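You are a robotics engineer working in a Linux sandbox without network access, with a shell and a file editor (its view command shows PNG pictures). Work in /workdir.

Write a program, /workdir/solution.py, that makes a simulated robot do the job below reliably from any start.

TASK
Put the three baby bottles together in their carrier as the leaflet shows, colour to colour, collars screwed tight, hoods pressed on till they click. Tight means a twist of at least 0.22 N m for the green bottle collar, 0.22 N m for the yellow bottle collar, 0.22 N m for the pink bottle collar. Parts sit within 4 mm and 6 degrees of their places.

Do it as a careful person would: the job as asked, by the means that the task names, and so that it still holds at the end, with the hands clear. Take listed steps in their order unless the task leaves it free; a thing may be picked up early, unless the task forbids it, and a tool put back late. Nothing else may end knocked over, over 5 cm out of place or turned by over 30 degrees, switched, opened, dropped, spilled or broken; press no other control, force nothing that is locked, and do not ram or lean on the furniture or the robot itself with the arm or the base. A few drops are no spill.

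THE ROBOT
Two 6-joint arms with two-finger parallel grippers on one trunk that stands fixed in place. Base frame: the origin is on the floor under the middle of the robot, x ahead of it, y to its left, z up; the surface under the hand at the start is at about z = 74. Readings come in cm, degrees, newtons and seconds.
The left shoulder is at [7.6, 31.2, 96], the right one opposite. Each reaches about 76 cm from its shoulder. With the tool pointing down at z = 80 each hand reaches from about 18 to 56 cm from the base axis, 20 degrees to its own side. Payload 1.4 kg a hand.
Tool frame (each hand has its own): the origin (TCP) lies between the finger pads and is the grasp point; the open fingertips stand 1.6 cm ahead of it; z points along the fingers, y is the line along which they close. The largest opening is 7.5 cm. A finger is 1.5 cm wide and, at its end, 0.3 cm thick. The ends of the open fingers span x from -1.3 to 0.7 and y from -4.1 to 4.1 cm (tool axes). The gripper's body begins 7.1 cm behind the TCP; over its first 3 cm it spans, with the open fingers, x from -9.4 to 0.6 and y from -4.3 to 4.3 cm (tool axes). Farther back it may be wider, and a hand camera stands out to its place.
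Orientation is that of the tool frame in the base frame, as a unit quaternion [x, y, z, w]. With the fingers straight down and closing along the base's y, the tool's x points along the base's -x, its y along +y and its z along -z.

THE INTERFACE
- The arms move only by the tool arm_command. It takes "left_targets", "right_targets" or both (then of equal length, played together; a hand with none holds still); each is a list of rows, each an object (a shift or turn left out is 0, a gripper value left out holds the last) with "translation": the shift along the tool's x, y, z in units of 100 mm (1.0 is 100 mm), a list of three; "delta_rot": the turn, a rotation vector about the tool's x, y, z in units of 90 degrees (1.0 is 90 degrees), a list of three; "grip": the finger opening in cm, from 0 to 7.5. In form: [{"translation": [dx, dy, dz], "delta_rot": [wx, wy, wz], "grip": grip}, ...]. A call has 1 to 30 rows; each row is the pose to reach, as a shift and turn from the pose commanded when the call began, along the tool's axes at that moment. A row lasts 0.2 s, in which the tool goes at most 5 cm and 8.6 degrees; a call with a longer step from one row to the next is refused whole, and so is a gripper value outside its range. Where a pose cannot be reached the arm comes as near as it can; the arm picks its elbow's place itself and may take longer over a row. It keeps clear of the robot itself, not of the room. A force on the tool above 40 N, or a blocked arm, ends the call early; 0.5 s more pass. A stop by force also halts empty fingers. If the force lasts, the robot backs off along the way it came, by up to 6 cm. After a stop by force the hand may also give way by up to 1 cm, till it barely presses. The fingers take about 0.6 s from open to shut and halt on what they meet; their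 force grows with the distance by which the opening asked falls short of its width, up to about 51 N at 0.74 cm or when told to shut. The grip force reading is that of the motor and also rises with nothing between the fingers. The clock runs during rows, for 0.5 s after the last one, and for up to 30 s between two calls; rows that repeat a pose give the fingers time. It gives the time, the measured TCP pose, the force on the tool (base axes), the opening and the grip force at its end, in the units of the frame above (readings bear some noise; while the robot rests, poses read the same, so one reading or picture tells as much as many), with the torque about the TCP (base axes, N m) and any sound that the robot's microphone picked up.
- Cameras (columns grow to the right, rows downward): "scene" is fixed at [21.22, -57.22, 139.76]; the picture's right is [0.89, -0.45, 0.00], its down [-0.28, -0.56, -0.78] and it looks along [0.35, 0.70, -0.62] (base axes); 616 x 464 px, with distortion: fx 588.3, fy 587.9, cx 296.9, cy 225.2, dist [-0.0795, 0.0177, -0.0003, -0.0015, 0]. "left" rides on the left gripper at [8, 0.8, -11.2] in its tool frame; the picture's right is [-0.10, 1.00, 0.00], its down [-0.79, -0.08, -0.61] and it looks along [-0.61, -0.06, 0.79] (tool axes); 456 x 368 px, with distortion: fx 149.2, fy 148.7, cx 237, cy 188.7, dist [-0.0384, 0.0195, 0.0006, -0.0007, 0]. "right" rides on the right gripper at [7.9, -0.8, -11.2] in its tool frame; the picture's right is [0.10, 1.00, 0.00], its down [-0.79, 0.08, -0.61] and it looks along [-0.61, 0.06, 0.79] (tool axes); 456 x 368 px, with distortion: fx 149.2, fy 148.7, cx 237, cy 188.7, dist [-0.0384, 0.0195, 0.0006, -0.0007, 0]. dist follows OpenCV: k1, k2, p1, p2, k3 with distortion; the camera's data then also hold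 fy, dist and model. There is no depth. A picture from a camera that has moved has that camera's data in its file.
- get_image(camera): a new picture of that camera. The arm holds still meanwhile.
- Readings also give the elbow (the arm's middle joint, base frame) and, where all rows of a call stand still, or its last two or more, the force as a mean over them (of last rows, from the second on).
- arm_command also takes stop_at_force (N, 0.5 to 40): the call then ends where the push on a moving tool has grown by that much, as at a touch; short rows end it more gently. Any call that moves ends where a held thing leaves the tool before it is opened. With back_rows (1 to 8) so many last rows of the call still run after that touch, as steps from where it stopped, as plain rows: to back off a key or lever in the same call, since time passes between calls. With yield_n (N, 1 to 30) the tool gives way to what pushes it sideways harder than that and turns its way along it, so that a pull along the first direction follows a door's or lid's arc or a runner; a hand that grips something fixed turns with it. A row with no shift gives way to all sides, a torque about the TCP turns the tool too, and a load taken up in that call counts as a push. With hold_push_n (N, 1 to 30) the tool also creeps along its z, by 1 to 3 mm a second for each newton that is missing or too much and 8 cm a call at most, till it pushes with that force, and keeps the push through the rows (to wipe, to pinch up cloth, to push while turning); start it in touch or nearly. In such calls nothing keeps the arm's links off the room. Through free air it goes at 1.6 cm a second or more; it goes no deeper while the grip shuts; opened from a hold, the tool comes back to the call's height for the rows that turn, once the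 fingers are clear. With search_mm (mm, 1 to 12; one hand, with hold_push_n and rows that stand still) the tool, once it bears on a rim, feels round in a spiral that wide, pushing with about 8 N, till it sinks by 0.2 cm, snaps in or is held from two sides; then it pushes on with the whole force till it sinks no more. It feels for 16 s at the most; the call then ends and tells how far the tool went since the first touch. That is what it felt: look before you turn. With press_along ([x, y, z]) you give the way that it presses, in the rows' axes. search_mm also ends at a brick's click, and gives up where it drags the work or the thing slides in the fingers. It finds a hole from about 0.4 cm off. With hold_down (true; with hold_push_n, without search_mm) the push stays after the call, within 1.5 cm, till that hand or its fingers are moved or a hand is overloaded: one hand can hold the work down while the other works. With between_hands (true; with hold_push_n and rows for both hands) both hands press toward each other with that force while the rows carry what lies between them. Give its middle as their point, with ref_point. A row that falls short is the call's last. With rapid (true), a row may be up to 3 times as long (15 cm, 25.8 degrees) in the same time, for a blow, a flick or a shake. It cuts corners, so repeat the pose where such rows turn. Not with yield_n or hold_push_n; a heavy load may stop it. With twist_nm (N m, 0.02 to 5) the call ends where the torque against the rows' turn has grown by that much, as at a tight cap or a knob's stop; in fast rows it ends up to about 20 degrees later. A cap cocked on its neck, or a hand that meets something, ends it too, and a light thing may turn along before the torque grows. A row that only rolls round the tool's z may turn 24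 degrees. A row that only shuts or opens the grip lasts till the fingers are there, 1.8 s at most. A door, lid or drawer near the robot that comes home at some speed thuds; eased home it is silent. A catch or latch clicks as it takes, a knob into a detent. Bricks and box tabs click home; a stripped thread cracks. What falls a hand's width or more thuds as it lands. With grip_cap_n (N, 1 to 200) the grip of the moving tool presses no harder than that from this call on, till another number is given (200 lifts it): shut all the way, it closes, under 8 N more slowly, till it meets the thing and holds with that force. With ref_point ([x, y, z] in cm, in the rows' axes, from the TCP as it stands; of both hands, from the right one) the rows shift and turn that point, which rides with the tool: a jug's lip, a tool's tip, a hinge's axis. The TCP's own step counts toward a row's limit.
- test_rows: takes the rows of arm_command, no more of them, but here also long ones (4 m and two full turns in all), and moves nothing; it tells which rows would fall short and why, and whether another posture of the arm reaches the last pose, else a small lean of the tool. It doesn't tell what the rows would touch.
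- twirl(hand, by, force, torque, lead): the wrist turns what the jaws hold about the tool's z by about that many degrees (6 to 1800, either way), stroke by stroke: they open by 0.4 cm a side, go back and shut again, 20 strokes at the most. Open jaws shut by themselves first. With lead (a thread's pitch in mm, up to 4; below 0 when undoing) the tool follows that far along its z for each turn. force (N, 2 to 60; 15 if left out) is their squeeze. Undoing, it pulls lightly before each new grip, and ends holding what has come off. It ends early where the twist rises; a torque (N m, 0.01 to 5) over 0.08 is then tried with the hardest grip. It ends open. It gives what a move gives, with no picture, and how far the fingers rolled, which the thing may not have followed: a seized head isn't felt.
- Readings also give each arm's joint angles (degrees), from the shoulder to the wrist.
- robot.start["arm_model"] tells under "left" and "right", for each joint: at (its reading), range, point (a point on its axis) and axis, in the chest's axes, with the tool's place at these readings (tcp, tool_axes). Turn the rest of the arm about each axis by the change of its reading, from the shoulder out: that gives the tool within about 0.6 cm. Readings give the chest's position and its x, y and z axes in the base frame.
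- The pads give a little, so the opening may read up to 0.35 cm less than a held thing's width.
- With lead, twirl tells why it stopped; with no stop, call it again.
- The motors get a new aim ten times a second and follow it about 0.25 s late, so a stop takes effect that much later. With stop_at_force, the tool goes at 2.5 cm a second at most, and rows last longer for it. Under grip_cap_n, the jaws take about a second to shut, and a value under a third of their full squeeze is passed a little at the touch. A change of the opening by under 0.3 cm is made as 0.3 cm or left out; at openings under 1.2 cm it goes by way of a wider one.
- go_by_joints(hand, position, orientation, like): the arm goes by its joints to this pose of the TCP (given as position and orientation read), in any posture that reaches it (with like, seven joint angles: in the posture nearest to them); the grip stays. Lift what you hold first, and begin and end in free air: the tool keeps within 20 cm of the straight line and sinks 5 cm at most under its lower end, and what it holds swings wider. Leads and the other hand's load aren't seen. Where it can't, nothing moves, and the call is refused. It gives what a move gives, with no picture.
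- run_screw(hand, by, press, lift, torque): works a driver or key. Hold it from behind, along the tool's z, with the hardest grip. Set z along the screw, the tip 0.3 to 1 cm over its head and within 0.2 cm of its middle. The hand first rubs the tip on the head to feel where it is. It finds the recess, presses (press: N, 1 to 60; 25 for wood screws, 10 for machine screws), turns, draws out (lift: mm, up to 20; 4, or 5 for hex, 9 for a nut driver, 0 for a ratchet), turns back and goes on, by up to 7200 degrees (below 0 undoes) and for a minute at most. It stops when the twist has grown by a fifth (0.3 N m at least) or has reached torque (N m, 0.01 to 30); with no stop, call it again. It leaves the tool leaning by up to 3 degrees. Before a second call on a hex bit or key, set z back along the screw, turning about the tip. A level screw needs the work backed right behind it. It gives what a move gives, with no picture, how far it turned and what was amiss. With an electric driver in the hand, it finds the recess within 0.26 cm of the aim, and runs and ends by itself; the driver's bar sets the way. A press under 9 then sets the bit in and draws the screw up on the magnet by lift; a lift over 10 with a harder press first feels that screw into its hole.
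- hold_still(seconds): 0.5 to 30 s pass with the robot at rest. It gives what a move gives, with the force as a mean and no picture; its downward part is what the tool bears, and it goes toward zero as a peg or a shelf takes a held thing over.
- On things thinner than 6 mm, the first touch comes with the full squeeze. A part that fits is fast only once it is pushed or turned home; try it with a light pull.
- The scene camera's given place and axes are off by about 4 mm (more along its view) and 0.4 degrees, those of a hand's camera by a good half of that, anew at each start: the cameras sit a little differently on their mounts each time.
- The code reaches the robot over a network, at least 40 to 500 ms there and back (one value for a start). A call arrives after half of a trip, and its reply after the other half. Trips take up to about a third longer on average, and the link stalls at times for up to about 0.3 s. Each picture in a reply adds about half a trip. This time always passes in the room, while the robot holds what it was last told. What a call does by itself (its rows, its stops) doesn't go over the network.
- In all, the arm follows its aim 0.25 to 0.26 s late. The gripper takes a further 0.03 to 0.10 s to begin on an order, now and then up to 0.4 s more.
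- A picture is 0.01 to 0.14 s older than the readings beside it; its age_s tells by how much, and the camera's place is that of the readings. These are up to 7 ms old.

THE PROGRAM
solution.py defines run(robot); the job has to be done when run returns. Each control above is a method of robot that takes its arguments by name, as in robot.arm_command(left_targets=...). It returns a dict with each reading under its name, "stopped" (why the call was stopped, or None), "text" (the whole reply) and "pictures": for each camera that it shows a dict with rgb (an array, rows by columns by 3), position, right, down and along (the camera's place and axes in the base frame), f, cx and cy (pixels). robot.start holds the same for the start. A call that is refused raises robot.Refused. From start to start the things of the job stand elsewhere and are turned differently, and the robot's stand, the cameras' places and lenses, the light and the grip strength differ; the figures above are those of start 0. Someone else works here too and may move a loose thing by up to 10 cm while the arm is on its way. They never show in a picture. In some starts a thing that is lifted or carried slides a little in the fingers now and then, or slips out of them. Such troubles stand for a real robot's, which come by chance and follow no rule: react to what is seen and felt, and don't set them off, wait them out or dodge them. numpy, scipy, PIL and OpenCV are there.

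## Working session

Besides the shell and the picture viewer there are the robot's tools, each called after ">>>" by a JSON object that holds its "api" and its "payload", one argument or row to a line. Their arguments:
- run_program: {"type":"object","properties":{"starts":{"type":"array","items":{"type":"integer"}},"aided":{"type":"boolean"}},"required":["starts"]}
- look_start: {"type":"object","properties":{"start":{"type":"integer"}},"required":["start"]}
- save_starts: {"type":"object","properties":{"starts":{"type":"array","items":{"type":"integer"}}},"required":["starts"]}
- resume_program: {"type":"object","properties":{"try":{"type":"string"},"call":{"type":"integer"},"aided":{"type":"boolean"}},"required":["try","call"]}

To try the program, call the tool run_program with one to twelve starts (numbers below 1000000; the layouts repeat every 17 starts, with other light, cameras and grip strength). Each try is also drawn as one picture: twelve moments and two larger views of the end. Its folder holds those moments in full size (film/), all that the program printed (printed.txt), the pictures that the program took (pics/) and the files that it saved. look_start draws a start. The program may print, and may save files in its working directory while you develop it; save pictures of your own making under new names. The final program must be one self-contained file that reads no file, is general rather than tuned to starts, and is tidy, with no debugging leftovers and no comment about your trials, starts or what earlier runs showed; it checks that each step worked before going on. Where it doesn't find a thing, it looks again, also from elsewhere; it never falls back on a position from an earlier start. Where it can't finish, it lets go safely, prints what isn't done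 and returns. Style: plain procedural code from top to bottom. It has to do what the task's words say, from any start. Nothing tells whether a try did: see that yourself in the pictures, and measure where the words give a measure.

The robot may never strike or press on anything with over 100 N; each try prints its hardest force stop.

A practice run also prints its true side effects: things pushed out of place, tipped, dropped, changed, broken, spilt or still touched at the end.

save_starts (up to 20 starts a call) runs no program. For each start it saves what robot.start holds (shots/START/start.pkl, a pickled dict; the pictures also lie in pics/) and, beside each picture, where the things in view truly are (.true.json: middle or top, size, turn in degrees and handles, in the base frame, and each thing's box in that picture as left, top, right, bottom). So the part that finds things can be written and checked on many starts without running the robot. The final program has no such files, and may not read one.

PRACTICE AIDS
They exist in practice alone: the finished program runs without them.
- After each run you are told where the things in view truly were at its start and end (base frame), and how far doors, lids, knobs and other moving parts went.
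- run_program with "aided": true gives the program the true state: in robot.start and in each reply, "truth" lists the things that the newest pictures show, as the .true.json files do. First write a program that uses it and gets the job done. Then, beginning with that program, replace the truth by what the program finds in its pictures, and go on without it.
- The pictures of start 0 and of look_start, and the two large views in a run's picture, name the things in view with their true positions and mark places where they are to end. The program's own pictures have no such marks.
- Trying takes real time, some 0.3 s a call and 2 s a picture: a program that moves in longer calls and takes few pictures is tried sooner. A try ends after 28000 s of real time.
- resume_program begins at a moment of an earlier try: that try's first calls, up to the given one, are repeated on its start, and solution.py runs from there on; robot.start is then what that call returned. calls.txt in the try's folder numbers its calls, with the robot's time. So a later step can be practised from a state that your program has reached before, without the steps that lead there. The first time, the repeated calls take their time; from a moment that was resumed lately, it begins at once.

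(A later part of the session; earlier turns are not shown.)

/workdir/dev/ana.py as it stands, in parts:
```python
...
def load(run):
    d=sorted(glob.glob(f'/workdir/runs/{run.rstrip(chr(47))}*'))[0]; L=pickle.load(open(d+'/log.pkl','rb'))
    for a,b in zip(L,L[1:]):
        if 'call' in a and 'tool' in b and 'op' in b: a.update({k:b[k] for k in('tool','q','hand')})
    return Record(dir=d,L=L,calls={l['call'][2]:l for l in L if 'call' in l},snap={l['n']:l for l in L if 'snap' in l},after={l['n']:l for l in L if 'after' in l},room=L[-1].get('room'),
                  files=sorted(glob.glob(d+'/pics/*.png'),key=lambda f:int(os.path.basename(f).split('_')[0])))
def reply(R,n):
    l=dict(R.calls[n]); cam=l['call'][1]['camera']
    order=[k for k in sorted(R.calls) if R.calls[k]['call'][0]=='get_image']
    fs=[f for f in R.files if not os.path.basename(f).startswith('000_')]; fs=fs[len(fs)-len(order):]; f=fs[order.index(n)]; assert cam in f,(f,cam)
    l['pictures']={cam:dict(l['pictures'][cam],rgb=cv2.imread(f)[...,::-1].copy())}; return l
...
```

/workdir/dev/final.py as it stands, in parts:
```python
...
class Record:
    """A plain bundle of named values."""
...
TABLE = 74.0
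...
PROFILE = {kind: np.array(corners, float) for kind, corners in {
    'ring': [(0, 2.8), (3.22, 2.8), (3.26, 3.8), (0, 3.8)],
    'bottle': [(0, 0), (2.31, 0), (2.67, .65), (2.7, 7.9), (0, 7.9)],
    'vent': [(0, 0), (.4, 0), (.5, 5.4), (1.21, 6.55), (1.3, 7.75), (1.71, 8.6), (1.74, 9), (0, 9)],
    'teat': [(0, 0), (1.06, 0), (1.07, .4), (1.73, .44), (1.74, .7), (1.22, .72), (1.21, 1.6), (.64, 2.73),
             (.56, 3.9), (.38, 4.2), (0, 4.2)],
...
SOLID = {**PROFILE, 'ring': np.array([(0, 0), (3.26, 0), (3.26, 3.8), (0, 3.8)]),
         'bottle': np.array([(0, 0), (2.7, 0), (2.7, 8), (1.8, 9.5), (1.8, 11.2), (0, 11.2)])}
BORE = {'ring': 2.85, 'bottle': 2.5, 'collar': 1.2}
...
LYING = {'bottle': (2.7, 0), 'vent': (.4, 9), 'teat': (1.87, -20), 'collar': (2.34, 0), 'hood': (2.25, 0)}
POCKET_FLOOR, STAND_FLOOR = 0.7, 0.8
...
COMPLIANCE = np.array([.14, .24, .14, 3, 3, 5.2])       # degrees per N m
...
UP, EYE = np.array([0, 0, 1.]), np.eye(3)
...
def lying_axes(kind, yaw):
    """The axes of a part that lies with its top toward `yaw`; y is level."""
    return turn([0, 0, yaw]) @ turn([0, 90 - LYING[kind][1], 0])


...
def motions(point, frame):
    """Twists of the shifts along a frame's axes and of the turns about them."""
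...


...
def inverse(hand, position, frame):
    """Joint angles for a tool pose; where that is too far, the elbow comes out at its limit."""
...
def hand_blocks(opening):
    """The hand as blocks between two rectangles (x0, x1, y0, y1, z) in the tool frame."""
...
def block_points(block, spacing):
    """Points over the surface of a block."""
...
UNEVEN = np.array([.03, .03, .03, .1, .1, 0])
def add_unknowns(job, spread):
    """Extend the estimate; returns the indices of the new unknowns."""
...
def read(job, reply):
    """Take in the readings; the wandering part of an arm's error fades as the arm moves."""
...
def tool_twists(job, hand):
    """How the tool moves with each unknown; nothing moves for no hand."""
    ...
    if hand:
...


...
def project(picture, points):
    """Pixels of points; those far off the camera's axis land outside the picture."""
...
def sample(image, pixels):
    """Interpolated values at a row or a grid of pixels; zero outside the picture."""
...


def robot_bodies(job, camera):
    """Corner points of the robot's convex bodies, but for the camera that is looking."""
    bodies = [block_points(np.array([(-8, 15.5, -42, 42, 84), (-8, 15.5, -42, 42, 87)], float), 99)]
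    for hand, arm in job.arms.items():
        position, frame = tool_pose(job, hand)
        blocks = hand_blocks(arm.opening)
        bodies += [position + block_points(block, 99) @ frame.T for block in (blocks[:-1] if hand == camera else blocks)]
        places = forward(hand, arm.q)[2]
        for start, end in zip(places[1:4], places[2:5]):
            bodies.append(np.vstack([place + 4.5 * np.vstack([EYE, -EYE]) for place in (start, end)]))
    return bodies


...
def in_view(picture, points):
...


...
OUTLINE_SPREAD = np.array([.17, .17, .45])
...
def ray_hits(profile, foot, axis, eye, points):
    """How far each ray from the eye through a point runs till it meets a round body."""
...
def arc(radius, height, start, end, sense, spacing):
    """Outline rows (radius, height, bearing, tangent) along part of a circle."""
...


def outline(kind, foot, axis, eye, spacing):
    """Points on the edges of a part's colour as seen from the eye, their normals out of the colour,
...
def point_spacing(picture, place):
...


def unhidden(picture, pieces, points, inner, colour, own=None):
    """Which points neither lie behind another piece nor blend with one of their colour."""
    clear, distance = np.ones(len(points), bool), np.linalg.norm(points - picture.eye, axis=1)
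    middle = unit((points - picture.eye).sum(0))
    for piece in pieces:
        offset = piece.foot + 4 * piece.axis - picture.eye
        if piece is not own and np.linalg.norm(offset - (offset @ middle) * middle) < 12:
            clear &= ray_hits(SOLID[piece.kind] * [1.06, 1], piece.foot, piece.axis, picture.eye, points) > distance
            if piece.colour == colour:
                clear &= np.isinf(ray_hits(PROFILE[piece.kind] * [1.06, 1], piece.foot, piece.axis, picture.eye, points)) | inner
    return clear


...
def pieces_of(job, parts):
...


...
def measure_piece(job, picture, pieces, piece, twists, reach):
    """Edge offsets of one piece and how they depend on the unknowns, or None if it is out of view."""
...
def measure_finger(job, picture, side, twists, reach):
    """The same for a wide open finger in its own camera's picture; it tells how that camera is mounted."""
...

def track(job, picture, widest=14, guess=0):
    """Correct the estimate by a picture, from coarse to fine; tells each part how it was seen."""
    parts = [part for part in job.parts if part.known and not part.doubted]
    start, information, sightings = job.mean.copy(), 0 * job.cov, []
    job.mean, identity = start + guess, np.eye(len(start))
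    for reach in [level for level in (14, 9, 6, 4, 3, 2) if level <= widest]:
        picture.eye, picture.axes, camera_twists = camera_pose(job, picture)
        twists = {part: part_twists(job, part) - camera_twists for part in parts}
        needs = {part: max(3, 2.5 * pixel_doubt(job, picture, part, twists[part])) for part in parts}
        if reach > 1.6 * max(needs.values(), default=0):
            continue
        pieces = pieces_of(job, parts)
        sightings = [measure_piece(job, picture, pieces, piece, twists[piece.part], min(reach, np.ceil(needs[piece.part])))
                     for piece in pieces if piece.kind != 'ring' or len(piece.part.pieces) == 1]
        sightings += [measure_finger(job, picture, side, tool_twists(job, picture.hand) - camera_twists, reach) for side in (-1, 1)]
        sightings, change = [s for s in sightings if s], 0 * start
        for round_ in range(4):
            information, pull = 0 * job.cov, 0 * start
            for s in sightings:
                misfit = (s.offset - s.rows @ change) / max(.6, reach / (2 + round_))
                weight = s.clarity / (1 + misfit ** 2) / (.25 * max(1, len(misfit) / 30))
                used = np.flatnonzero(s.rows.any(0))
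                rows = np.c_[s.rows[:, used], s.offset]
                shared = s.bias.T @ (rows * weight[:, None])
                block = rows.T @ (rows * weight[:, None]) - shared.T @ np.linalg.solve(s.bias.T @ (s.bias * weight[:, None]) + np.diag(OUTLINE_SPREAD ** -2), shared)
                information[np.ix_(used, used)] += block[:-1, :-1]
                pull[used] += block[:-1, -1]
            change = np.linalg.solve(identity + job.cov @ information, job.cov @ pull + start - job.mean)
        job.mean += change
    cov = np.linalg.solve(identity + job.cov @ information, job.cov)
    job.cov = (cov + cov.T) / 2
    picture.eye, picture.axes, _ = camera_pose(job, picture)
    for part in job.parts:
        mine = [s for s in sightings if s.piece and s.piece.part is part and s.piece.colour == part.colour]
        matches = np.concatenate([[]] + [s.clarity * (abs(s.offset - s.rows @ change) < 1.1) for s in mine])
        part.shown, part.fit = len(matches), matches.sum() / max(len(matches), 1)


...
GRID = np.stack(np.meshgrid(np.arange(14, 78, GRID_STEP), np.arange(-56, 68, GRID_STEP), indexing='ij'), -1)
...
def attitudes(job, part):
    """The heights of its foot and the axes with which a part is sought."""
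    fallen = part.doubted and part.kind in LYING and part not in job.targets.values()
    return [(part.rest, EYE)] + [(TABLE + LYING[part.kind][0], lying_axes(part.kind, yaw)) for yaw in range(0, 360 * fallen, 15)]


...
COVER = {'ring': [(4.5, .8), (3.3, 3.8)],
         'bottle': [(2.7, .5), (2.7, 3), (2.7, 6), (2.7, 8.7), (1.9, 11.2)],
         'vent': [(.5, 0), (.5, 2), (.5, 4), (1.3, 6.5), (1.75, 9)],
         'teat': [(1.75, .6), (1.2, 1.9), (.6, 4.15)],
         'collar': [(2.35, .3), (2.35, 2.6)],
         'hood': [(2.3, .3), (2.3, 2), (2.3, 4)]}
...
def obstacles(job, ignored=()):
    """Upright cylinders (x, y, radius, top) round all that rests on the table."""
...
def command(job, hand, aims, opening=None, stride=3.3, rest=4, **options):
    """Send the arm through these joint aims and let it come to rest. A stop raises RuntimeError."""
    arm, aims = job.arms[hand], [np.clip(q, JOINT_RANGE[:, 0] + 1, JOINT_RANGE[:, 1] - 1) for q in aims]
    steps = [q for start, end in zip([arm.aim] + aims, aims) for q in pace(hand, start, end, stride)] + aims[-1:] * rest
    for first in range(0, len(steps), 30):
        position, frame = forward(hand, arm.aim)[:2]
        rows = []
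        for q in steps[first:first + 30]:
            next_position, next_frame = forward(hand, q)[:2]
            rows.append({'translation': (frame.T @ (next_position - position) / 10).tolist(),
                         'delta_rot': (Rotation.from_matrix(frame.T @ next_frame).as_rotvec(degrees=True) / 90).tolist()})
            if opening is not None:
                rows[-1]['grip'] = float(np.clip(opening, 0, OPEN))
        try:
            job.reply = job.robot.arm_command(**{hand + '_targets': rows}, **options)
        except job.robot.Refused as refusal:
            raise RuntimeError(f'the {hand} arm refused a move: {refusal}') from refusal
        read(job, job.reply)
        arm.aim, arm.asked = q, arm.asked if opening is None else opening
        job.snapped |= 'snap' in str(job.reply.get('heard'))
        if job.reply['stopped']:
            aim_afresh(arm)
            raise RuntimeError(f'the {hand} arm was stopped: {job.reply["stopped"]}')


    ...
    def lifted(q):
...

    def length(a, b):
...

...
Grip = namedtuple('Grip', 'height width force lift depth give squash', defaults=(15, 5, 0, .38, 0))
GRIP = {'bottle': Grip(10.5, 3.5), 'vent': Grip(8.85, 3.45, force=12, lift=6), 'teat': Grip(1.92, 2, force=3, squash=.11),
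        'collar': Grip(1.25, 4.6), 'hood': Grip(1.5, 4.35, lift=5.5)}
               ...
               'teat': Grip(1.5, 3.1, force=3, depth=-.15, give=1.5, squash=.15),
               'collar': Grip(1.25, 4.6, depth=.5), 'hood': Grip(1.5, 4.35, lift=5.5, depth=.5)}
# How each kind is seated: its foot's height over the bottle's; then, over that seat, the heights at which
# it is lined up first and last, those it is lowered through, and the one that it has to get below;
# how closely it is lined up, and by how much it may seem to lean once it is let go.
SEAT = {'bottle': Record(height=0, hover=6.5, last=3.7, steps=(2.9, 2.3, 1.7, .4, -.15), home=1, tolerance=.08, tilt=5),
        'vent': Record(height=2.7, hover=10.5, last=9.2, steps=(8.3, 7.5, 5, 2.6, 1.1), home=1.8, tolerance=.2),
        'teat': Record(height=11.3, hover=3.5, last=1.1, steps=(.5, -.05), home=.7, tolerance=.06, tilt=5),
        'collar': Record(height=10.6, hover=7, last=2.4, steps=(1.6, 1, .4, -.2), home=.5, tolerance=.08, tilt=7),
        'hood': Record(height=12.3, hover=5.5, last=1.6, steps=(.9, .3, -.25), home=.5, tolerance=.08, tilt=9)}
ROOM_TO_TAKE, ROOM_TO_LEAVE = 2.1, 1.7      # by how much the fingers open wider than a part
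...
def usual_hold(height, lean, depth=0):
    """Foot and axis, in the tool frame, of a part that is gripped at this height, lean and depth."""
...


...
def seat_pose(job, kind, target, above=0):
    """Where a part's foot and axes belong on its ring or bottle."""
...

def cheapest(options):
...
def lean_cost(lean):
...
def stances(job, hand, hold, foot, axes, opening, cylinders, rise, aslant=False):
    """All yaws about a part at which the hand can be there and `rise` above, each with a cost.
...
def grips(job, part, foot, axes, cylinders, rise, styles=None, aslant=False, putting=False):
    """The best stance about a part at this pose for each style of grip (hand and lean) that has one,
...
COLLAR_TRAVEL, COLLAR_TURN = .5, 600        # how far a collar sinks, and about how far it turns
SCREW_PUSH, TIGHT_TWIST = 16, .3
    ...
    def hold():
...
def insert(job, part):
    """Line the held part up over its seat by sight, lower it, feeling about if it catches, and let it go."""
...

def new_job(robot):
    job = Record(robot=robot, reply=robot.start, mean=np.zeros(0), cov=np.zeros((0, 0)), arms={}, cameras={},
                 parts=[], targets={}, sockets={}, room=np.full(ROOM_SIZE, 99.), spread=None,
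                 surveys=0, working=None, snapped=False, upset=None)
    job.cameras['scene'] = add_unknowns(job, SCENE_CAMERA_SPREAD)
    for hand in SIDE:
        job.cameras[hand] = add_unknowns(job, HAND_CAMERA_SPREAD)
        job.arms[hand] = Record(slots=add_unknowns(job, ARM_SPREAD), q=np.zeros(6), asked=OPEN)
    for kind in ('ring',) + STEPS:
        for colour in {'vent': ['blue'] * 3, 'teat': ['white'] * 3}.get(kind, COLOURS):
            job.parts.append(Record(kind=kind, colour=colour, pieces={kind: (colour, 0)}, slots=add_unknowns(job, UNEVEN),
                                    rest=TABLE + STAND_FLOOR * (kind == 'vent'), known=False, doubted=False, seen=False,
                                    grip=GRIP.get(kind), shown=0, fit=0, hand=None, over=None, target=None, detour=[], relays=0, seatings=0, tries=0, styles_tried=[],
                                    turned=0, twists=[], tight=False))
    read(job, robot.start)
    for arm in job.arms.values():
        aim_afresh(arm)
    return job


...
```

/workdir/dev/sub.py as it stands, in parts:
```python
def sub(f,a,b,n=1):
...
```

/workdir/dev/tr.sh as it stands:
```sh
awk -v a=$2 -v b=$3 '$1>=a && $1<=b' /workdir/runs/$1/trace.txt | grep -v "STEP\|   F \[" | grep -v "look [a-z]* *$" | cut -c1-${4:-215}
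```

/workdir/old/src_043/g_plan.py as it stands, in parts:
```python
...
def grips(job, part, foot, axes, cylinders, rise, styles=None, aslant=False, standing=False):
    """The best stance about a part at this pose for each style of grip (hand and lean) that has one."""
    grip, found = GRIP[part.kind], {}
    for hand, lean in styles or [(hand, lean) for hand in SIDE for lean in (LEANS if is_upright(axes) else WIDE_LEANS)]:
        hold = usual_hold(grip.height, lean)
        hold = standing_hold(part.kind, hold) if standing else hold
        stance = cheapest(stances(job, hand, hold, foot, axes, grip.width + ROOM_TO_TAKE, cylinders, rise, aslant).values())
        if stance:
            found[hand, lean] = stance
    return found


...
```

```bash
cd /workdir && sh dev/tr.sh 050_start27 222 262; echo ......; sh dev/tr.sh 050_start27 308 345;  echo ......; sh dev/tr.sh 050_start32 240 275
```

```text
222   look left teat* 47/1.00 tilt 0.2/0 e[ 0.02 -0.21  0.02]
223   look scene teat* 21/1.00 tilt 1.0/0 e[ 0.04 -0.22 -0.01]
223  picked 1.96
223  insert
227   look scene teat* 23/1.00 tilt 0.9/0 e[ 0.04 -0.46 -0.  ] | bottle 32/0.81 tilt 0.0/0 e[ 0.15 -0.37  0.04] | REL [-0.12 -0.09 -0.05] | off [ 0.02 -0.1   3.68]
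228   look left teat* 53/0.85 tilt 2.2/0 e[ 0.1  -0.38 -0.08] | bottle 22/0.64 tilt 0.0/0 e[ 0.15 -0.36  0.04] | REL [-0.05 -0.02 -0.13] | off [ 0.13 -0.02  3.6 ]
231   look left teat* 51/0.96 tilt 1.0/3 e[ 0.12 -0.33 -0.11] | bottle 24/0.74 tilt 0.1/0 e[ 0.13 -0.36  0.04] | REL [-0.01  0.04 -0.15] | off [-0.24  0.04  1.27]
237   lower reached 0.16 F [4.  0.8 2.2]
242   look left teat 68/1.00 tilt 7.1/8 e[ 0.26 -0.33 -0.17] | bottle 18/0.74 tilt 0.1/0 e[ 0.11 -0.29  0.04] | REL [ 0.15 -0.04 -0.22] | off [0.   0.02 0.02]
243   look scene teat 48/1.00 tilt 7.4/8 e[ 0.16 -0.29 -0.04] | bottle 32/0.81 tilt 0.1/0 e[ 0.13 -0.26  0.04] | REL [ 0.04 -0.03 -0.08] | off [-0.12  0.04  0.16]
243 TROUBLE the white teat does not sit right
243  back_out left
244 FIT white teat -> green try 2 t 427.9 cpu 45
244  plan left lean 30 yaw 0 way [0. 0. 1.] cost 0.8 at [53.9  28.98 86.2 ] detour []
246   look left teat 70/1.00 tilt 7.4/8 e[ 0.16 -0.29 -0.04]
249   look left teat 80/0.87 tilt 7.7/8 e[ 0.16 -0.29 -0.05]
254   look left teat* 51/0.58 tilt 8.6/6 e[-0.03 -0.35 -0.01]
255   look scene teat* 27/0.94 tilt 7.7/6 e[ 0.03 -0.37 -0.04]
255  picked 1.72
255  insert
257   look scene teat* 30/0.87 tilt 0.9/1 e[-0.11 -0.47 -0.04] | bottle 32/0.81 tilt 0.1/0 e[ 0.04 -0.28  0.04] | REL [-0.16 -0.19 -0.08] | off [-0.35 -0.03  3.45]
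258   look left teat* 64/0.66 tilt 1.3/1 e[-0.05 -0.4  -0.19] | bottle 26/0.86 tilt 0.1/0 e[ 0.05 -0.29  0.04] | REL [-0.1  -0.12 -0.24] | off [-0.3   0.03  3.29]
260   look left teat* 49/0.49 tilt 0.6/1 e[-0.02 -0.38 -0.23] | bottle 30/0.87 tilt 0.1/0 e[ 0.05 -0.29  0.04] | REL [-0.07 -0.1  -0.27] | off [ 0.16 -0.01  1.95]
......
309   look right teat* 82/0.85 tilt 0.7/1 e[-0.35 -0.27  0.02]
310   look scene teat* 21/0.90 tilt 0.7/1 e[-0.34 -0.3   0.05]
310  picked 1.96
310  insert
313   look scene teat* 27/0.93 tilt 0.7/0 e[ 0.1  -0.28 -0.04] | bottle 24/0.90 tilt 0.3/0 e[ 0.01 -0.27 -0.  ] | REL [ 0.09 -0.01 -0.04] | off [-0.12  0.37  3.69]
314   look right teat* 69/0.87 tilt 0.1/0 e[-0.01 -0.32  0.02] | bottle 32/1.00 tilt 0.3/0 e[-0.   -0.27 -0.  ] | REL [-0.01 -0.05  0.02] | off [-0.19  0.33  3.74]
318   look right teat* 81/0.84 tilt 0.3/0 e[-0.08 -0.33 -0.04] | bottle 34/1.00 tilt 0.3/0 e[-0.01 -0.28 -0.  ] | REL [-0.08 -0.05 -0.04] | off [-0.06 -0.18  1.19]
323   lower reached 0.22 F [-0.5  0.1  1.8]
328   look right teat 74/0.93 tilt 6.9/9 e[ 0.01 -0.18 -0.03] | bottle 28/1.00 tilt 0.3/0 e[-0.03 -0.28 -0.  ] | REL [ 0.05  0.1  -0.02] | off [0.32 0.11 0.22]
329   look scene teat 43/1.00 tilt 8.2/9 e[-0.08 -0.31  0.09] | bottle 33/0.90 tilt 0.3/0 e[-0.04 -0.29 -0.  ] | REL [-0.04 -0.02  0.09] | off [0.26 0.05 0.34]
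329 TROUBLE the white teat does not sit right
329  back_out right
330 FIT white teat -> pink try 2 t 570.6 cpu 58
330  plan left lean 15 yaw 330 way [0. 0. 1.] cost 0.4 at [50.9  13.38 86.34] detour []
334   look left teat 68/0.97 tilt 8.1/9 e[-0.01 -0.24  0.01]
337   look left teat 78/0.99 tilt 8.5/9 e[-0.01 -0.23 -0.01]
342   look left teat* 52/0.98 tilt 9.0/9 e[ 0.04 -0.22 -0.06]
343   look scene teat* 19/0.91 tilt 9.0/9 e[ 0.04 -0.22 -0.14]
343  picked 1.88
343  insert
345   look scene teat* 24/1.00 tilt 0.4/0 e[ 0.09 -0.24 -0.13] | bottle 34/0.90 tilt 0.3/0 e[-0.01 -0.26 -0.  ] | REL [ 0.1   0.03 -0.12] | off [ 0.11 -0.09  4.  ]
......
242   look left teat* 55/0.92 tilt 0.2/0 e[ 0.09 -0.34  0.01]
243   look scene teat* 0/0.00 tilt 0.2/0 e[ 0.09 -0.34  0.01]
243  picked 1.81
243  insert
246   look scene teat* 0/0.00 tilt 0.4/1 e[ 0.18 -0.61 -0.09] | bottle 9/1.00 tilt 0.1/0 e[ 0.19 -0.67  0.03] | REL [-0.01  0.07 -0.12] | off [-0.    0.05  3.7 ]
247   look left teat* 54/0.51 tilt 0.6/1 e[ 0.21 -0.58 -0.08] | bottle 24/1.00 tilt 0.1/0 e[ 0.18 -0.67  0.03] | REL [ 0.03  0.09 -0.11] | off [0.05 0.07 3.71]
249   look left teat* 55/0.87 tilt 0.6/0 e[ 0.17 -0.56 -0.03] | bottle 26/1.00 tilt 0.1/0 e[ 0.17 -0.67  0.03] | REL [ 0.01  0.11 -0.07] | off [-0.21  0.11  1.36]
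254   lower reached -0.02 F [ 7.9 -1.   3.8]
259   look left teat 51/0.50 tilt 16.1/0 e[ 0.22 -0.16 -0.25] | bottle 20/1.00 tilt 0.1/0 e[ 0.14 -0.64  0.03] | REL [ 0.08  0.48 -0.28] | off [-0.17 -0.2  -0.18]
260   look scene teat 0/0.00 tilt 16.1/0 e[ 0.24 -0.17 -0.25] | bottle 10/1.00 tilt 0.1/0 e[ 0.16 -0.64  0.03] | REL [ 0.08  0.47 -0.28] | off [-0.17 -0.21 -0.17]
260 TROUBLE the white teat does not sit right
260  back_out left
261 FIT white teat -> pink try 2 t 556.8 cpu 46
261  plan left lean 30 yaw 30 way [0. 0. 1.] cost 1.2 at [56.99 23.06 85.86] detour []
264   look left teat 50/0.71 tilt 1.2/0 e[ 0.17 -0.67  0.  ]
264  picked 4.13
264 FIT white teat -> yellow try 1 t 563.4 cpu 48
264  plan left lean 25 yaw 330 way [0. 0. 1.] cost 0.7 at [46.8  10.6  74.02] detour []
268   look left teat 64/1.00 tilt 0.1/0 e[ 0.09 -0.59 -0.01]
271   look left teat 80/0.79 tilt 0.1/0 e[ 0.09 -0.59 -0.01]
```

```bash
cd /workdir && cp -r src old/src_050 && cp dev/final.py old/final_050.py && awk 'length>120{print FILENAME":"FNR": ("length") "$0}' src/*.py; cat dev/sub.py; cat dev/smoke.py
```

```text
src/b_est.py:47: (124)         q = inverse(hand, np.array(reply[hand + '_position']), Rotation.from_quat(reply[hand + '_orientation']).as_matrix())
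src/b_est.py:66: (127)     return position, frame, np.hstack([joints, sag, motions(position, frame), motions(places[0], EYE), motions(position, EYE)])
src/c_vis.py:54: (121)         bodies += [position + block_points(block, 99) @ frame.T for block in (blocks[:-1] if hand == camera else blocks)]
src/c_vis.py:135: (132)     facing = (profile[:-1, 0] * step[:, 1] + step[:, 0] * (above - profile[:-1, 1])) / (np.maximum(step[:, 1], 1e-6) * (out + 1e-6))
src/c_vis.py:149: (139)         rows += arc(BORE[kind], top, 0, 1.3, -1, spacing) + arc(BORE[kind], profile[0, 1], 1.9, np.pi, -1, spacing) * int(above > .5 * out)
src/c_vis.py:175: (129)                 clear &= np.isinf(ray_hits(PROFILE[piece.kind] * [1.06, 1], piece.foot, piece.axis, picture.eye, points)) | inner
src/c_vis.py:181: (122)     return [Record(part=part, kind=kind, colour=colour, foot=foot + lift * axes[:, 2], axis=axes[:, 2], across=axes[:, 1])
src/c_vis.py:209: (129)         shades = sample(picture.image, pixels[:, None] + (offset[:, None] + np.arange(-2.25, 2.3, .5))[..., None] * way[:, None])
src/c_vis.py:213: (146)         share = ((shades[:, 2:-2] - outside[:, None]) * contrast[:, None]).sum(2) / np.maximum(((inside - outside) * contrast).sum(1), 1)[:, None]
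src/c_vis.py:221: (134)     if not in_view(picture, piece.foot + np.outer(PROFILE[piece.kind][:, 1], piece.axis) + 2 * np.vstack([EYE, -EYE])[:, None]).any():
src/c_vis.py:223: (121)     points, normals, inner = outline(piece.kind, piece.foot, piece.axis, picture.eye, point_spacing(picture, piece.foot))
src/c_vis.py:226: (125)     shown = in_view(picture, points) & unhidden(picture, pieces, points, inner & (piece.kind != 'ring'), piece.colour, piece)
src/c_vis.py:274: (123)         sightings = [measure_piece(job, picture, pieces, piece, twists[piece.part], min(reach, np.ceil(needs[piece.part])))
src/c_vis.py:276: (132)         sightings += [measure_finger(job, picture, side, tool_twists(job, picture.hand) - camera_twists, reach) for side in (-1, 1)]
src/c_vis.py:286: (165)                 block = rows.T @ (rows * weight[:, None]) - shared.T @ np.linalg.solve(s.bias.T @ (s.bias * weight[:, None]) + np.diag(OUTLINE_SPREAD ** -2), shared)
src/c_vis.py:314: (125)     near_colour = sample(cv2.dilate(colour, np.ones((31, 31) if part.kind == 'ring' else (9, 9))), project(picture, middles))
src/c_vis.py:323: (136)                 edges.append([values[unhidden(picture, own, points, inner, part.colour, piece)] for values in (points, normals, inner)])
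src/c_vis.py:330: (131)         inside, outside = (sample(colour, project(picture, points + sense * max(.3, .5 * spacing) * normals)) for sense in (-1, 1))
src/c_vis.py:334: (132)             scores[spots] *= .5 + .5 * sample(colour, project(picture, feet[spots][:, None] + np.outer([2, 2.6, 3.3], axis))).min(1)
src/c_vis.py:336: (144)             scores[spots] *= .5 + .5 * sample(picture.maps['plain'], project(picture, feet[spots][:, None] + np.outer([10.3, 11], axis))).max(1)
src/c_vis.py:343: (129)     return [(part.rest, EYE)] + [(TABLE + LYING[part.kind][0], lying_axes(part.kind, yaw)) for yaw in range(0, 360 * fallen, 15)]
src/c_vis.py:351: (122)         scores.append(sum(score * weight for score, weight in views) / np.maximum(sum(weight for _, weight in views), .4))
src/d_room.py:54: (135)         points += [foot + height * axes[:, 2] + radius * circle for radius, height in [(COVER[load.kind][0][0], 0)] + COVER[load.kind]]
src/d_room.py:73: (142)     near = cylinders[(cylinders[:, 3] > low[2] - 4) & ((cylinders[:, :2] > low[:2] - margin) & (cylinders[:, :2] < high[:2] + margin)).all(1)]
src/e_move.py:31: (122)                          'delta_rot': (Rotation.from_matrix(frame.T @ next_frame).as_rotvec(degrees=True) / 90).tolist()})
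src/e_move.py:98: (122)         aims.append(q + job.arms[hand].lead + COMPLIANCE * (np.cross(axes, read_position - places) @ (-force * UP)) / 100)
src/e_move.py:134: (124)         others = [inverse(hand, position + up * UP + shift, frame) for up in (.5, 3, 6, 10, 14, 18, 22) for shift in shifts]
src/e_move.py:153: (141)     ways = sorted(((a, b) for a in lifted(start) for b in ends), key=lambda way: length(start, way[0]) + length(*way) + length(way[1], goal))
src/g_plan.py:6: (122) GRIP = {'bottle': Grip(10.5, 3.5), 'vent': Grip(8.85, 3.45, force=12, lift=6), 'teat': Grip(1.92, 2, force=3, squash=.11),
src/g_plan.py:107: (124)         stance = cheapest(stances(job, hand, hold, foot, axes, grip.width + ROOM_TO_TAKE, cylinders, rise, aslant).values())
src/g_plan.py:169: (128)     puts = grips(job, part, *seat_pose(job, part.kind, part.target), obstacles(job, [part, part.target]), SEAT[part.kind].hover)
src/g_plan.py:179: (131)                 onward = min(back[style].cost + (puts[style].cost if style in puts else 9 + lean_cost(style[1])) for style in back)
src/g_plan.py:194: (123)             found = stances(job, hand, usual_hold(grip.height, lean), foot, axes, grip.width + ROOM_TO_LEAVE, cylinders, 4)
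src/g_plan.py:200: (126)                     strokes.append(Record(**{**vars(first), 'span': span, 'cost': max(costs) + lean_cost(lean) + 300 / span}))
src/g_plan.py:212: (130)             for option in stances(job, hand, usual_hold(PROFILE['hood'][-1, 1] + .8, lean), foot, axes, 0, cylinders, 3).values():
src/h_task.py:137: (121)         stance = cheapest(stances(job, hand, hold(), foot, axes, grip.width + ROOM_TO_LEAVE, obstacles(job), 3).values())
src/h_task.py:229: (124)             bottle.tight = bottle.turned > .75 * COLLAR_TURN and arm.torque[2] - np.median(bottle.twists[:12]) > TIGHT_TWIST
src/h_task.py:230: (124)         bottle.pieces['collar'] = bottle.colour, SEAT['collar'].height - COLLAR_TRAVEL * min(1, bottle.turned / COLLAR_TURN)
src/h_task.py:345: (122)             job.parts.append(Record(kind=kind, colour=colour, pieces={kind: (colour, 0)}, slots=add_unknowns(job, UNEVEN),
src/h_task.py:347: (166)                                     grip=GRIP.get(kind), shown=0, fit=0, hand=None, over=None, target=None, detour=[], relays=0, seatings=0, tries=0, styles_tried=[],
def sub(f,a,b,n=1):
    f='/workdir/src/'+f if '/' not in f else f
    s=open(f).read(); assert s.count(a)>=1,('missing',f,a); assert n==0 or s.count(a)==n,('count',s.count(a),a); open(f,'w').write(s.replace(a,b))
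import sys; sys.path.insert(0,'/workdir/dev')
from ana import *
import traceback,time
HALF={'ring':0,'bottle':5.6,'vent':4.5,'teat':2.075,'collar':1.3,'hood':2.0}
for run in sys.argv[1:]:
    R=load(run); t0=time.time()
    for n in sorted(R.snap):
        if n not in R.calls: continue
        job,l=job_at(R,n); old={p:part_pose(job,p) for p in job.parts if p.known and not p.doubted}
        try: look(job,l['call'][1]['camera'])
        except Exception: print(run,n,traceback.format_exc()[-300:]); continue
        for p,(f,a) in old.items():
            f2,a2=part_pose(job,p); c=f2+HALF[p.kind]*a2[:,2]
            if np.linalg.norm(f2-f)>1.5 or angle_between(a[:,2],a2[:,2])>10 or p.doubted:
                T=[t for t in l.get('truth') or [] if t['name'].split()[-1].replace('tube','vent')==p.kind]
                t=min(T,key=lambda t:np.linalg.norm(np.array(t['centre'])-c),default=None)
                print(run,n,l['call'][1]['camera'],p.colour,p.kind,'*'*bool(p.hand),'DOUBT'*p.doubted,'moved',f2-f,'tilt %.0f'%angle_between(a2[:,2],UP),p.shown,round(p.fit,2),t and (np.array(t['centre'])-c,t['tilt']))
    print(run,'done',len(R.snap),round(time.time()-t0))
```

```bash
cd /workdir && cat > /tmp/tidy.py <<'E'
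import sys; sys.path.insert(0,'/workdir/dev')
from sub import sub
sub('b_est.py',"""        q = inverse(hand, np.array(reply[hand + '_position']), Rotation.from_quat(reply[hand + '_orientation']).as_matrix())
""","""        frame = Rotation.from_quat(reply[hand + '_orientation']).as_matrix()
        q = inverse(hand, np.array(reply[hand + '_position']), frame)
""")
sub('b_est.py',"""    return position, frame, np.hstack([joints, sag, motions(position, frame), motions(places[0], EYE), motions(position, EYE)])
""","""    offsets = motions(position, frame), motions(places[0], EYE), motions(position, EYE)
    return position, frame, np.hstack([joints, sag, *offsets])
""")
sub('c_vis.py',"""        blocks = hand_blocks(arm.opening)
        bodies += [position + block_points(block, 99) @ frame.T for block in (blocks[:-1] if hand == camera else blocks)]
""","""        blocks = hand_blocks(arm.opening)[:-1 if hand == camera else None]
        bodies += [position + block_points(block, 99) @ frame.T for block in blocks]
""")
sub('c_vis.py',"""    facing = (profile[:-1, 0] * step[:, 1] + step[:, 0] * (above - profile[:-1, 1])) / (np.maximum(step[:, 1], 1e-6) * (out + 1e-6))
""","""    facing = profile[:-1, 0] * step[:, 1] + step[:, 0] * (above - profile[:-1, 1])
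    facing /= np.maximum(step[:, 1], 1e-6) * (out + 1e-6)
""")
sub('c_vis.py',"""        rows += arc(BORE[kind], top, 0, 1.3, -1, spacing) + arc(BORE[kind], profile[0, 1], 1.9, np.pi, -1, spacing) * int(above > .5 * out)
""","""        rows += arc(BORE[kind], top, 0, 1.3, -1, spacing)
    if kind == 'ring' and above > .5 * out:
        rows += arc(BORE[kind], profile[0, 1], 1.9, np.pi, -1, spacing)
""")
sub('c_vis.py',"""            clear &= ray_hits(SOLID[piece.kind] * [1.06, 1], piece.foot, piece.axis, picture.eye, points) > distance
            if piece.colour == colour:
                clear &= np.isinf(ray_hits(PROFILE[piece.kind] * [1.06, 1], piece.foot, piece.axis, picture.eye, points)) | inner
""","""            rays = piece.foot, piece.axis, picture.eye, points
            clear &= ray_hits(SOLID[piece.kind] * [1.06, 1], *rays) > distance
            if piece.colour == colour:
                clear &= np.isinf(ray_hits(PROFILE[piece.kind] * [1.06, 1], *rays)) | inner
""")
sub('c_vis.py',"""    return [Record(part=part, kind=kind, colour=colour, foot=foot + lift * axes[:, 2], axis=axes[:, 2], across=axes[:, 1])
""","""    _, across, axis = axes.T
    return [Record(part=part, kind=kind, colour=colour, foot=foot + lift * axis, axis=axis, across=across)
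""")
sub('c_vis.py',"""        shades = sample(picture.image, pixels[:, None] + (offset[:, None] + np.arange(-2.25, 2.3, .5))[..., None] * way[:, None])
""","""        across = offset[:, None] + np.arange(-2.25, 2.3, .5)
        shades = sample(picture.image, pixels[:, None] + across[..., None] * way[:, None])
""")
sub('c_vis.py',"""        share = ((shades[:, 2:-2] - outside[:, None]) * contrast[:, None]).sum(2) / np.maximum(((inside - outside) * contrast).sum(1), 1)[:, None]
""","""        whole = np.maximum(((inside - outside) * contrast).sum(1), 1)
        share = ((shades[:, 2:-2] - outside[:, None]) * contrast[:, None]).sum(2) / whole[:, None]
""")
sub('c_vis.py',"""    if not in_view(picture, piece.foot + np.outer(PROFILE[piece.kind][:, 1], piece.axis) + 2 * np.vstack([EYE, -EYE])[:, None]).any():
        return None
    points, normals, inner = outline(piece.kind, piece.foot, piece.axis, picture.eye, point_spacing(picture, piece.foot))
""","""    spine = piece.foot + np.outer(PROFILE[piece.kind][:, 1], piece.axis)
    if not in_view(picture, spine + 2 * np.vstack([EYE, -EYE])[:, None]).any():
        return None
    spacing = point_spacing(picture, piece.foot)
    points, normals, inner = outline(piece.kind, piece.foot, piece.axis, picture.eye, spacing)
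""")
sub('c_vis.py',"""    shown = in_view(picture, points) & unhidden(picture, pieces, points, inner & (piece.kind != 'ring'), piece.colour, piece)
""","""    shown = in_view(picture, points)
    shown &= unhidden(picture, pieces, points, inner & (piece.kind != 'ring'), piece.colour, piece)
""")
sub('c_vis.py',"""def track(job, picture, widest=14, guess=0):
""",'''def weigh(sightings, change, tolerance):
    """What the sightings tell about the unknowns, as an information matrix and a pull. Edges count
    for little where, with this change of the estimate, they lie farther off than the tolerance."""
    information, pull = np.zeros((len(change), len(change))), np.zeros(len(change))
    for seen in sightings:
        misfit = (seen.offset - seen.rows @ change) / tolerance
        weight = (seen.clarity / (1 + misfit ** 2) / (.25 * max(1, len(misfit) / 30)))[:, None]
        used = np.flatnonzero(seen.rows.any(0))
        rows = np.c_[seen.rows[:, used], seen.offset]
        shared = seen.bias.T @ (rows * weight)
        firmness = seen.bias.T @ (seen.bias * weight) + np.diag(OUTLINE_SPREAD ** -2)
        block = rows.T @ (rows * weight) - shared.T @ np.linalg.solve(firmness, shared)
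        information[np.ix_(used, used)] += block[:-1, :-1]
        pull[used] += block[:-1, -1]
    return information, pull


def track(job, picture, widest=14, guess=0):
''')
sub('c_vis.py',"""        pieces = pieces_of(job, parts)
        sightings = [measure_piece(job, picture, pieces, piece, twists[piece.part], min(reach, np.ceil(needs[piece.part])))
                     for piece in pieces if piece.kind != 'ring' or len(piece.part.pieces) == 1]
        sightings += [measure_finger(job, picture, side, tool_twists(job, picture.hand) - camera_twists, reach) for side in (-1, 1)]
        sightings, change = [s for s in sightings if s], 0 * start
        for round_ in range(4):
            information, pull = 0 * job.cov, 0 * start
            for s in sightings:
                misfit = (s.offset - s.rows @ change) / max(.6, reach / (2 + round_))
                weight = s.clarity / (1 + misfit ** 2) / (.25 * max(1, len(misfit) / 30))
                used = np.flatnonzero(s.rows.any(0))
                rows = np.c_[s.rows[:, used], s.offset]
                shared = s.bias.T @ (rows * weight[:, None])
                block = rows.T @ (rows * weight[:, None]) - shared.T @ np.linalg.solve(s.bias.T @ (s.bias * weight[:, None]) + np.diag(OUTLINE_SPREAD ** -2), shared)
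                information[np.ix_(used, used)] += block[:-1, :-1]
                pull[used] += block[:-1, -1]
            change""","""        pieces, reaches = pieces_of(job, parts), {part: min(reach, np.ceil(need)) for part, need in needs.items()}
        sightings = [measure_piece(job, picture, pieces, piece, twists[piece.part], reaches[piece.part])
                     for piece in pieces if piece.kind != 'ring' or len(piece.part.pieces) == 1]
        finger_twists = tool_twists(job, picture.hand) - camera_twists
        sightings += [measure_finger(job, picture, side, finger_twists, reach) for side in (-1, 1)]
        sightings, change = [seen for seen in sightings if seen], 0 * start
        for strictness in range(2, 6):
            information, pull = weigh(sightings, change, max(.6, reach / strictness))
            change""")
sub('c_vis.py',"""        mine = [s for s in sightings if s.piece and s.piece.part is part and s.piece.colour == part.colour]
        matches = np.concatenate([[]] + [s.clarity * (abs(s.offset - s.rows @ change) < 1.1) for s in mine])
""","""        own = [seen for seen in sightings if seen.piece and seen.piece.part is part and seen.piece.colour == part.colour]
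        matches = np.concatenate([[]] + [seen.clarity * (abs(seen.offset - seen.rows @ change) < 1.1) for seen in own])
""".replace("own = [seen for seen in sightings if seen.piece and seen.piece.part is part and seen.piece.colour == part.colour]","own = [seen for seen in sightings\n               if seen.piece and seen.piece.part is part and seen.piece.colour == part.colour]"))
sub('c_vis.py',"""    near_colour = sample(cv2.dilate(colour, np.ones((31, 31) if part.kind == 'ring' else (9, 9))), project(picture, middles))
    wanted, scores = wanted & (near_colour > .5) & (weights > 0), np.zeros(GRID.shape[:2])
""","""    widened = cv2.dilate(colour, np.ones((31, 31) if part.kind == 'ring' else (9, 9)))
    wanted = wanted & (sample(widened, project(picture, middles)) > .5) & (weights > 0)
    scores = np.zeros(GRID.shape[:2])
""")
sub('c_vis.py',"""                edges.append([values[unhidden(picture, own, points, inner, part.colour, piece)] for values in (points, normals, inner)])
""","""                shown = unhidden(picture, own, points, inner, part.colour, piece)
                edges.append((points[shown], normals[shown], inner[shown]))
""")
sub('c_vis.py',"""        inside, outside = (sample(colour, project(picture, points + sense * max(.3, .5 * spacing) * normals)) for sense in (-1, 1))
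""","""        margin = max(.3, .5 * spacing) * normals
        inside, outside = (sample(colour, project(picture, points + sense * margin)) for sense in (-1, 1))
""")
sub('c_vis.py',"""            scores[spots] *= .5 + .5 * sample(colour, project(picture, feet[spots][:, None] + np.outer([2, 2.6, 3.3], axis))).min(1)
""","""            dome = feet[spots][:, None] + np.outer([2, 2.6, 3.3], axis)
            scores[spots] *= .5 + .5 * sample(colour, project(picture, dome)).min(1)
""")
sub('c_vis.py',"""            scores[spots] *= .5 + .5 * sample(picture.maps['plain'], project(picture, feet[spots][:, None] + np.outer([10.3, 11], axis))).max(1)
""","""            neck = feet[spots][:, None] + np.outer([10.3, 11], axis)
            scores[spots] *= .5 + .5 * sample(picture.maps['plain'], project(picture, neck)).max(1)
""")
sub('c_vis.py',"""    fallen = part.doubted and part.kind in LYING and part not in job.targets.values()
    return [(part.rest, EYE)] + [(TABLE + LYING[part.kind][0], lying_axes(part.kind, yaw)) for yaw in range(0, 360 * fallen, 15)]
""","""    found = [(part.rest, EYE)]
    if part.doubted and part.kind in LYING and part not in job.targets.values():
        found += [(TABLE + LYING[part.kind][0], lying_axes(part.kind, yaw)) for yaw in range(0, 360, 15)]
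    return found
""")
sub('c_vis.py',"""        scores.append(sum(score * weight for score, weight in views) / np.maximum(sum(weight for _, weight in views), .4))
""","""        total = np.maximum(sum(weight for _, weight in views), .4)
        scores.append(sum(score * weight for score, weight in views) / total)
""")
sub('d_room.py',"""        points += [foot + height * axes[:, 2] + radius * circle for radius, height in [(COVER[load.kind][0][0], 0)] + COVER[load.kind]]
""","""        discs = [(COVER[load.kind][0][0], 0)] + COVER[load.kind]
        points += [foot + height * axes[:, 2] + radius * circle for radius, height in discs]
""")
sub('d_room.py',"""    near = cylinders[(cylinders[:, 3] > low[2] - 4) & ((cylinders[:, :2] > low[:2] - margin) & (cylinders[:, :2] < high[:2] + margin)).all(1)]
""","""    beside = ((cylinders[:, :2] > low[:2] - margin) & (cylinders[:, :2] < high[:2] + margin)).all(1)
    near = cylinders[beside & (cylinders[:, 3] > low[2] - 4)]
""")
sub('e_move.py',"""            rows.append({'translation': (frame.T @ (next_position - position) / 10).tolist(),
                         'delta_rot': (Rotation.from_matrix(frame.T @ next_frame).as_rotvec(degrees=True) / 90).tolist()})
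""","""            shift = frame.T @ (next_position - position)
            rotation = Rotation.from_matrix(frame.T @ next_frame).as_rotvec(degrees=True)
            rows.append({'translation': (shift / 10).tolist(), 'delta_rot': (rotation / 90).tolist()})
""")
sub('e_move.py',"""        aims.append(q + job.arms[hand].lead + COMPLIANCE * (np.cross(axes, read_position - places) @ (-force * UP)) / 100)
""","""        torques = np.cross(axes, read_position - places) @ (-force * UP) / 100
        aims.append(q + job.arms[hand].lead + COMPLIANCE * torques)
""")
sub('e_move.py',"""        others = [inverse(hand, position + up * UP + shift, frame) for up in (.5, 3, 6, 10, 14, 18, 22) for shift in shifts]
""","""        others = [inverse(hand, position + up * UP + shift, frame)
                  for up in (.5, 3, 6, 10, 14, 18, 22) for shift in shifts]
""")
sub('e_move.py',"""    ways = sorted(((a, b) for a in lifted(start) for b in ends), key=lambda way: length(start, way[0]) + length(*way) + length(way[1], goal))
""","""    ways = sorted(((a, b) for a in lifted(start) for b in ends),
                  key=lambda way: length(start, way[0]) + length(*way) + length(way[1], goal))
""")
sub('g_plan.py',"""GRIP = {'bottle': Grip(10.5, 3.5), 'vent': Grip(8.85, 3.45, force=12, lift=6), 'teat': Grip(1.92, 2, force=3, squash=.11),
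        'collar': Grip(1.25, 4.6), 'hood': Grip(1.5, 4.35, lift=5.5)}
""","""GRIP = {'bottle': Grip(10.5, 3.5),
        'vent': Grip(8.85, 3.45, force=12, lift=6),
        'teat': Grip(1.92, 2, force=3, squash=.11),
        'collar': Grip(1.25, 4.6),
        'hood': Grip(1.5, 4.35, lift=5.5)}
""")
sub('g_plan.py',"""               'collar': Grip(1.25, 4.6, depth=.5), 'hood': Grip(1.5, 4.35, lift=5.5, depth=.5)}
""","""               'collar': Grip(1.25, 4.6, depth=.5),
               'hood': Grip(1.5, 4.35, lift=5.5, depth=.5)}
""")
sub('g_plan.py',"""        stance = cheapest(stances(job, hand, hold, foot, axes, grip.width + ROOM_TO_TAKE, cylinders, rise, aslant).values())
        if stance:
            found[hand, lean] = stance
""","""        options = stances(job, hand, hold, foot, axes, grip.width + ROOM_TO_TAKE, cylinders, rise, aslant)
        if options:
            found[hand, lean] = cheapest(options.values())
""")
sub('g_plan.py',"""    puts = grips(job, part, *seat_pose(job, part.kind, part.target), obstacles(job, [part, part.target]), SEAT[part.kind].hover)
""","""    seat = seat_pose(job, part.kind, part.target)
    puts = grips(job, part, *seat, obstacles(job, [part, part.target]), SEAT[part.kind].hover)
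""")
sub('g_plan.py',"""                onward = min(back[style].cost + (puts[style].cost if style in puts else 9 + lean_cost(style[1])) for style in back)
""","""                onward = min(back[style].cost + (puts[style].cost if style in puts else 9 + lean_cost(style[1]))
                             for style in back)
""")
sub('g_plan.py',"""            found = stances(job, hand, usual_hold(grip.height, lean), foot, axes, grip.width + ROOM_TO_LEAVE, cylinders, 4)
""","""            hold = usual_hold(grip.height, lean)
            found = stances(job, hand, hold, foot, axes, grip.width + ROOM_TO_LEAVE, cylinders, 4)
""")
sub('g_plan.py',"""                    strokes.append(Record(**{**vars(first), 'span': span, 'cost': max(costs) + lean_cost(lean) + 300 / span}))
""","""                    cost = max(costs) + lean_cost(lean) + 300 / span
                    strokes.append(Record(hand=hand, hold=hold, yaw=yaw, span=span, cost=cost))
""")
sub('g_plan.py',"""            for option in stances(job, hand, usual_hold(PROFILE['hood'][-1, 1] + .8, lean), foot, axes, 0, cylinders, 3).values():
""","""            hold = usual_hold(PROFILE['hood'][-1, 1] + .8, lean)
            for option in stances(job, hand, hold, foot, axes, 0, cylinders, 3).values():
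""")
sub('h_task.py',"""        stance = cheapest(stances(job, hand, hold(), foot, axes, grip.width + ROOM_TO_LEAVE, obstacles(job), 3).values())
""","""        options = stances(job, hand, hold(), foot, axes, grip.width + ROOM_TO_LEAVE, obstacles(job), 3)
        stance = cheapest(options.values())
""")
sub('h_task.py',"""            bottle.tight = bottle.turned > .75 * COLLAR_TURN and arm.torque[2] - np.median(bottle.twists[:12]) > TIGHT_TWIST
        bottle.pieces['collar'] = bottle.colour, SEAT['collar'].height - COLLAR_TRAVEL * min(1, bottle.turned / COLLAR_TURN)
""","""            twist = arm.torque[2] - np.median(bottle.twists[:12])  # the first readings show the joints' friction
            bottle.tight = bottle.turned > .75 * COLLAR_TURN and twist > TIGHT_TWIST
        sunk = COLLAR_TRAVEL * min(1, bottle.turned / COLLAR_TURN)
        bottle.pieces['collar'] = bottle.colour, SEAT['collar'].height - sunk
""")
sub('h_task.py',"""            job.parts.append(Record(kind=kind, colour=colour, pieces={kind: (colour, 0)}, slots=add_unknowns(job, UNEVEN),
                                    rest=TABLE + STAND_FLOOR * (kind == 'vent'), known=False, doubted=False, seen=False,
                                    grip=GRIP.get(kind), shown=0, fit=0, hand=None, over=None, target=None, detour=[], relays=0, seatings=0, tries=0, styles_tried=[],
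                                    turned=0, twists=[], tight=False))
""","""            job.parts.append(new_part(job, kind, colour))
""")
sub('h_task.py',"""def new_job(robot):
""","""def new_part(job, kind, colour):
    return Record(
        # what it is, and what is known of it
        kind=kind, colour=colour, pieces={kind: (colour, 0)}, rest=TABLE + STAND_FLOOR * (kind == 'vent'),
        slots=add_unknowns(job, UNEVEN), known=False, doubted=False, seen=False, shown=0, fit=0,
        # the hand that holds it, the seat that it lies on, and where it is bound for
        grip=GRIP.get(kind), hand=None, over=None, target=None, detour=[],
        # what has been done with it so far
        relays=0, seatings=0, tries=0, styles_tried=[], turned=0, twists=[], tight=False)


def new_job(robot):
""")
E
python3 /tmp/tidy.py && sh mk.sh && awk 'length>120{print FILENAME":"FNR": ("length") "$0}' src/*.py; python3 -c "import ast;ast.parse(open('dev/final.py').read())"; sed -n 1,60p dev/ana.py; ls runs/050_start27 runs/050_start27/pics | head -20
```

```text
import sys,pickle,glob,os; sys.path.insert(0,'/workdir/dev')
from prog import *
import prog, vis0, vis1
np.set_printoptions(precision=2,suppress=True,linewidth=220)
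def load(run):
    d=sorted(glob.glob(f'/workdir/runs/{run.rstrip(chr(47))}*'))[0]; L=pickle.load(open(d+'/log.pkl','rb'))
    for a,b in zip(L,L[1:]):
        if 'call' in a and 'tool' in b and 'op' in b: a.update({k:b[k] for k in('tool','q','hand')})
    return Record(dir=d,L=L,calls={l['call'][2]:l for l in L if 'call' in l},snap={l['n']:l for l in L if 'snap' in l},after={l['n']:l for l in L if 'after' in l},room=L[-1].get('room'),
                  files=sorted(glob.glob(d+'/pics/*.png'),key=lambda f:int(os.path.basename(f).split('_')[0])))
def reply(R,n):
    l=dict(R.calls[n]); cam=l['call'][1]['camera']
    order=[k for k in sorted(R.calls) if R.calls[k]['call'][0]=='get_image']
    fs=[f for f in R.files if not os.path.basename(f).startswith('000_')]; fs=fs[len(fs)-len(order):]; f=fs[order.index(n)]; assert cam in f,(f,cam)
    l['pictures']={cam:dict(l['pictures'][cam],rgb=cv2.imread(f)[...,::-1].copy())}; return l
def job_at(R,n,which='snap'):
    job=pickle.loads((R.snap if which=='snap' else R.after)[n][which]); job.room=R.room; l=reply(R,n); [vars(p).setdefault('grip',GRIP.get(p.kind)) for p in job.parts]; job.robot=Record(get_image=lambda camera:l); return job,l
def crop(pic,S,centre,half,s,dots=True):
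    u,v=project(pic,np.array(centre)); u0,v0=int(u)-half,int(v)-half
    M=np.array([[s,0,-(u0-.5)*s-.5],[0,s,-(v0-.5)*s-.5]],float)
    im=cv2.warpAffine(pic.image.astype(np.uint8),M,(int(2*half*s),)*2,flags=cv2.INTER_CUBIC)
    if dots:
      for x in S:
        for p,c,o in zip(project(pic,x.points),x.clarity,x.offset):
            q=M@np.r_[p,1]; cv2.circle(im,(int(round(q[0])),int(round(q[1]))),1,(255,255,255) if c>.5 and abs(o)<.5 else (0,0,255) if c<=.5 else (255,0,0) if o>0 else (0,255,255),-1)
    return im
def sightings(job,pic,reach=3):
    pic.eye,pic.axes,ct=camera_pose(job,pic); parts=[p for p in job.parts if p.known]; P=pieces_of(job,parts)
    return [s for s in (measure_piece(job,pic,P,p,part_twists(job,p.part)-ct,reach) for p in P if p.kind!='ring' or len(p.part.pieces)==1) if s]
def view(run,ns,size=480,cols=4,half=None,dz=0,out='view/a.png',dots=True):
    R=load(run); ims=[]
    for n in ns:
        job,l=job_at(R,n,'after'); pic=take_picture(job,l['call'][1]['camera']); S=sightings(job,pic)
        c=tool_pose(job,job.working or 'left')[0]+[0,0,dz]; h=half or 60
        im=crop(pic,S,c,h,size/2/h,dots); cv2.putText(im,str(n),(5,20),0,.7,(255,255,255),2); ims.append(im)
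    vis0.sheet(ims,cols,out)
if __name__=='__main__':
    a=sys.argv; view(a[1],[int(x) for x in a[4:]],half=int(a[2]),dz=float(a[3]))
runs/050_start27:
calls.txt
film
film.png
log.pkl
pics
printed.txt
solution.py
trace.txt

runs/050_start27/pics:
000_left.json
000_left.png
000_right.json
000_right.png
000_scene.json
000_scene.png
004_scene.json
004_scene.png
006_left.json
```

>>> {"api": "save_starts", "payload": {
  "starts": [27,32]
}}

```text
shots/27: start.pkl, pics/000_scene.true.json, pics/000_right.true.json, pics/000_left.true.json
shots/32: start.pkl, pics/000_scene.true.json, pics/000_right.true.json, pics/000_left.true.json
```

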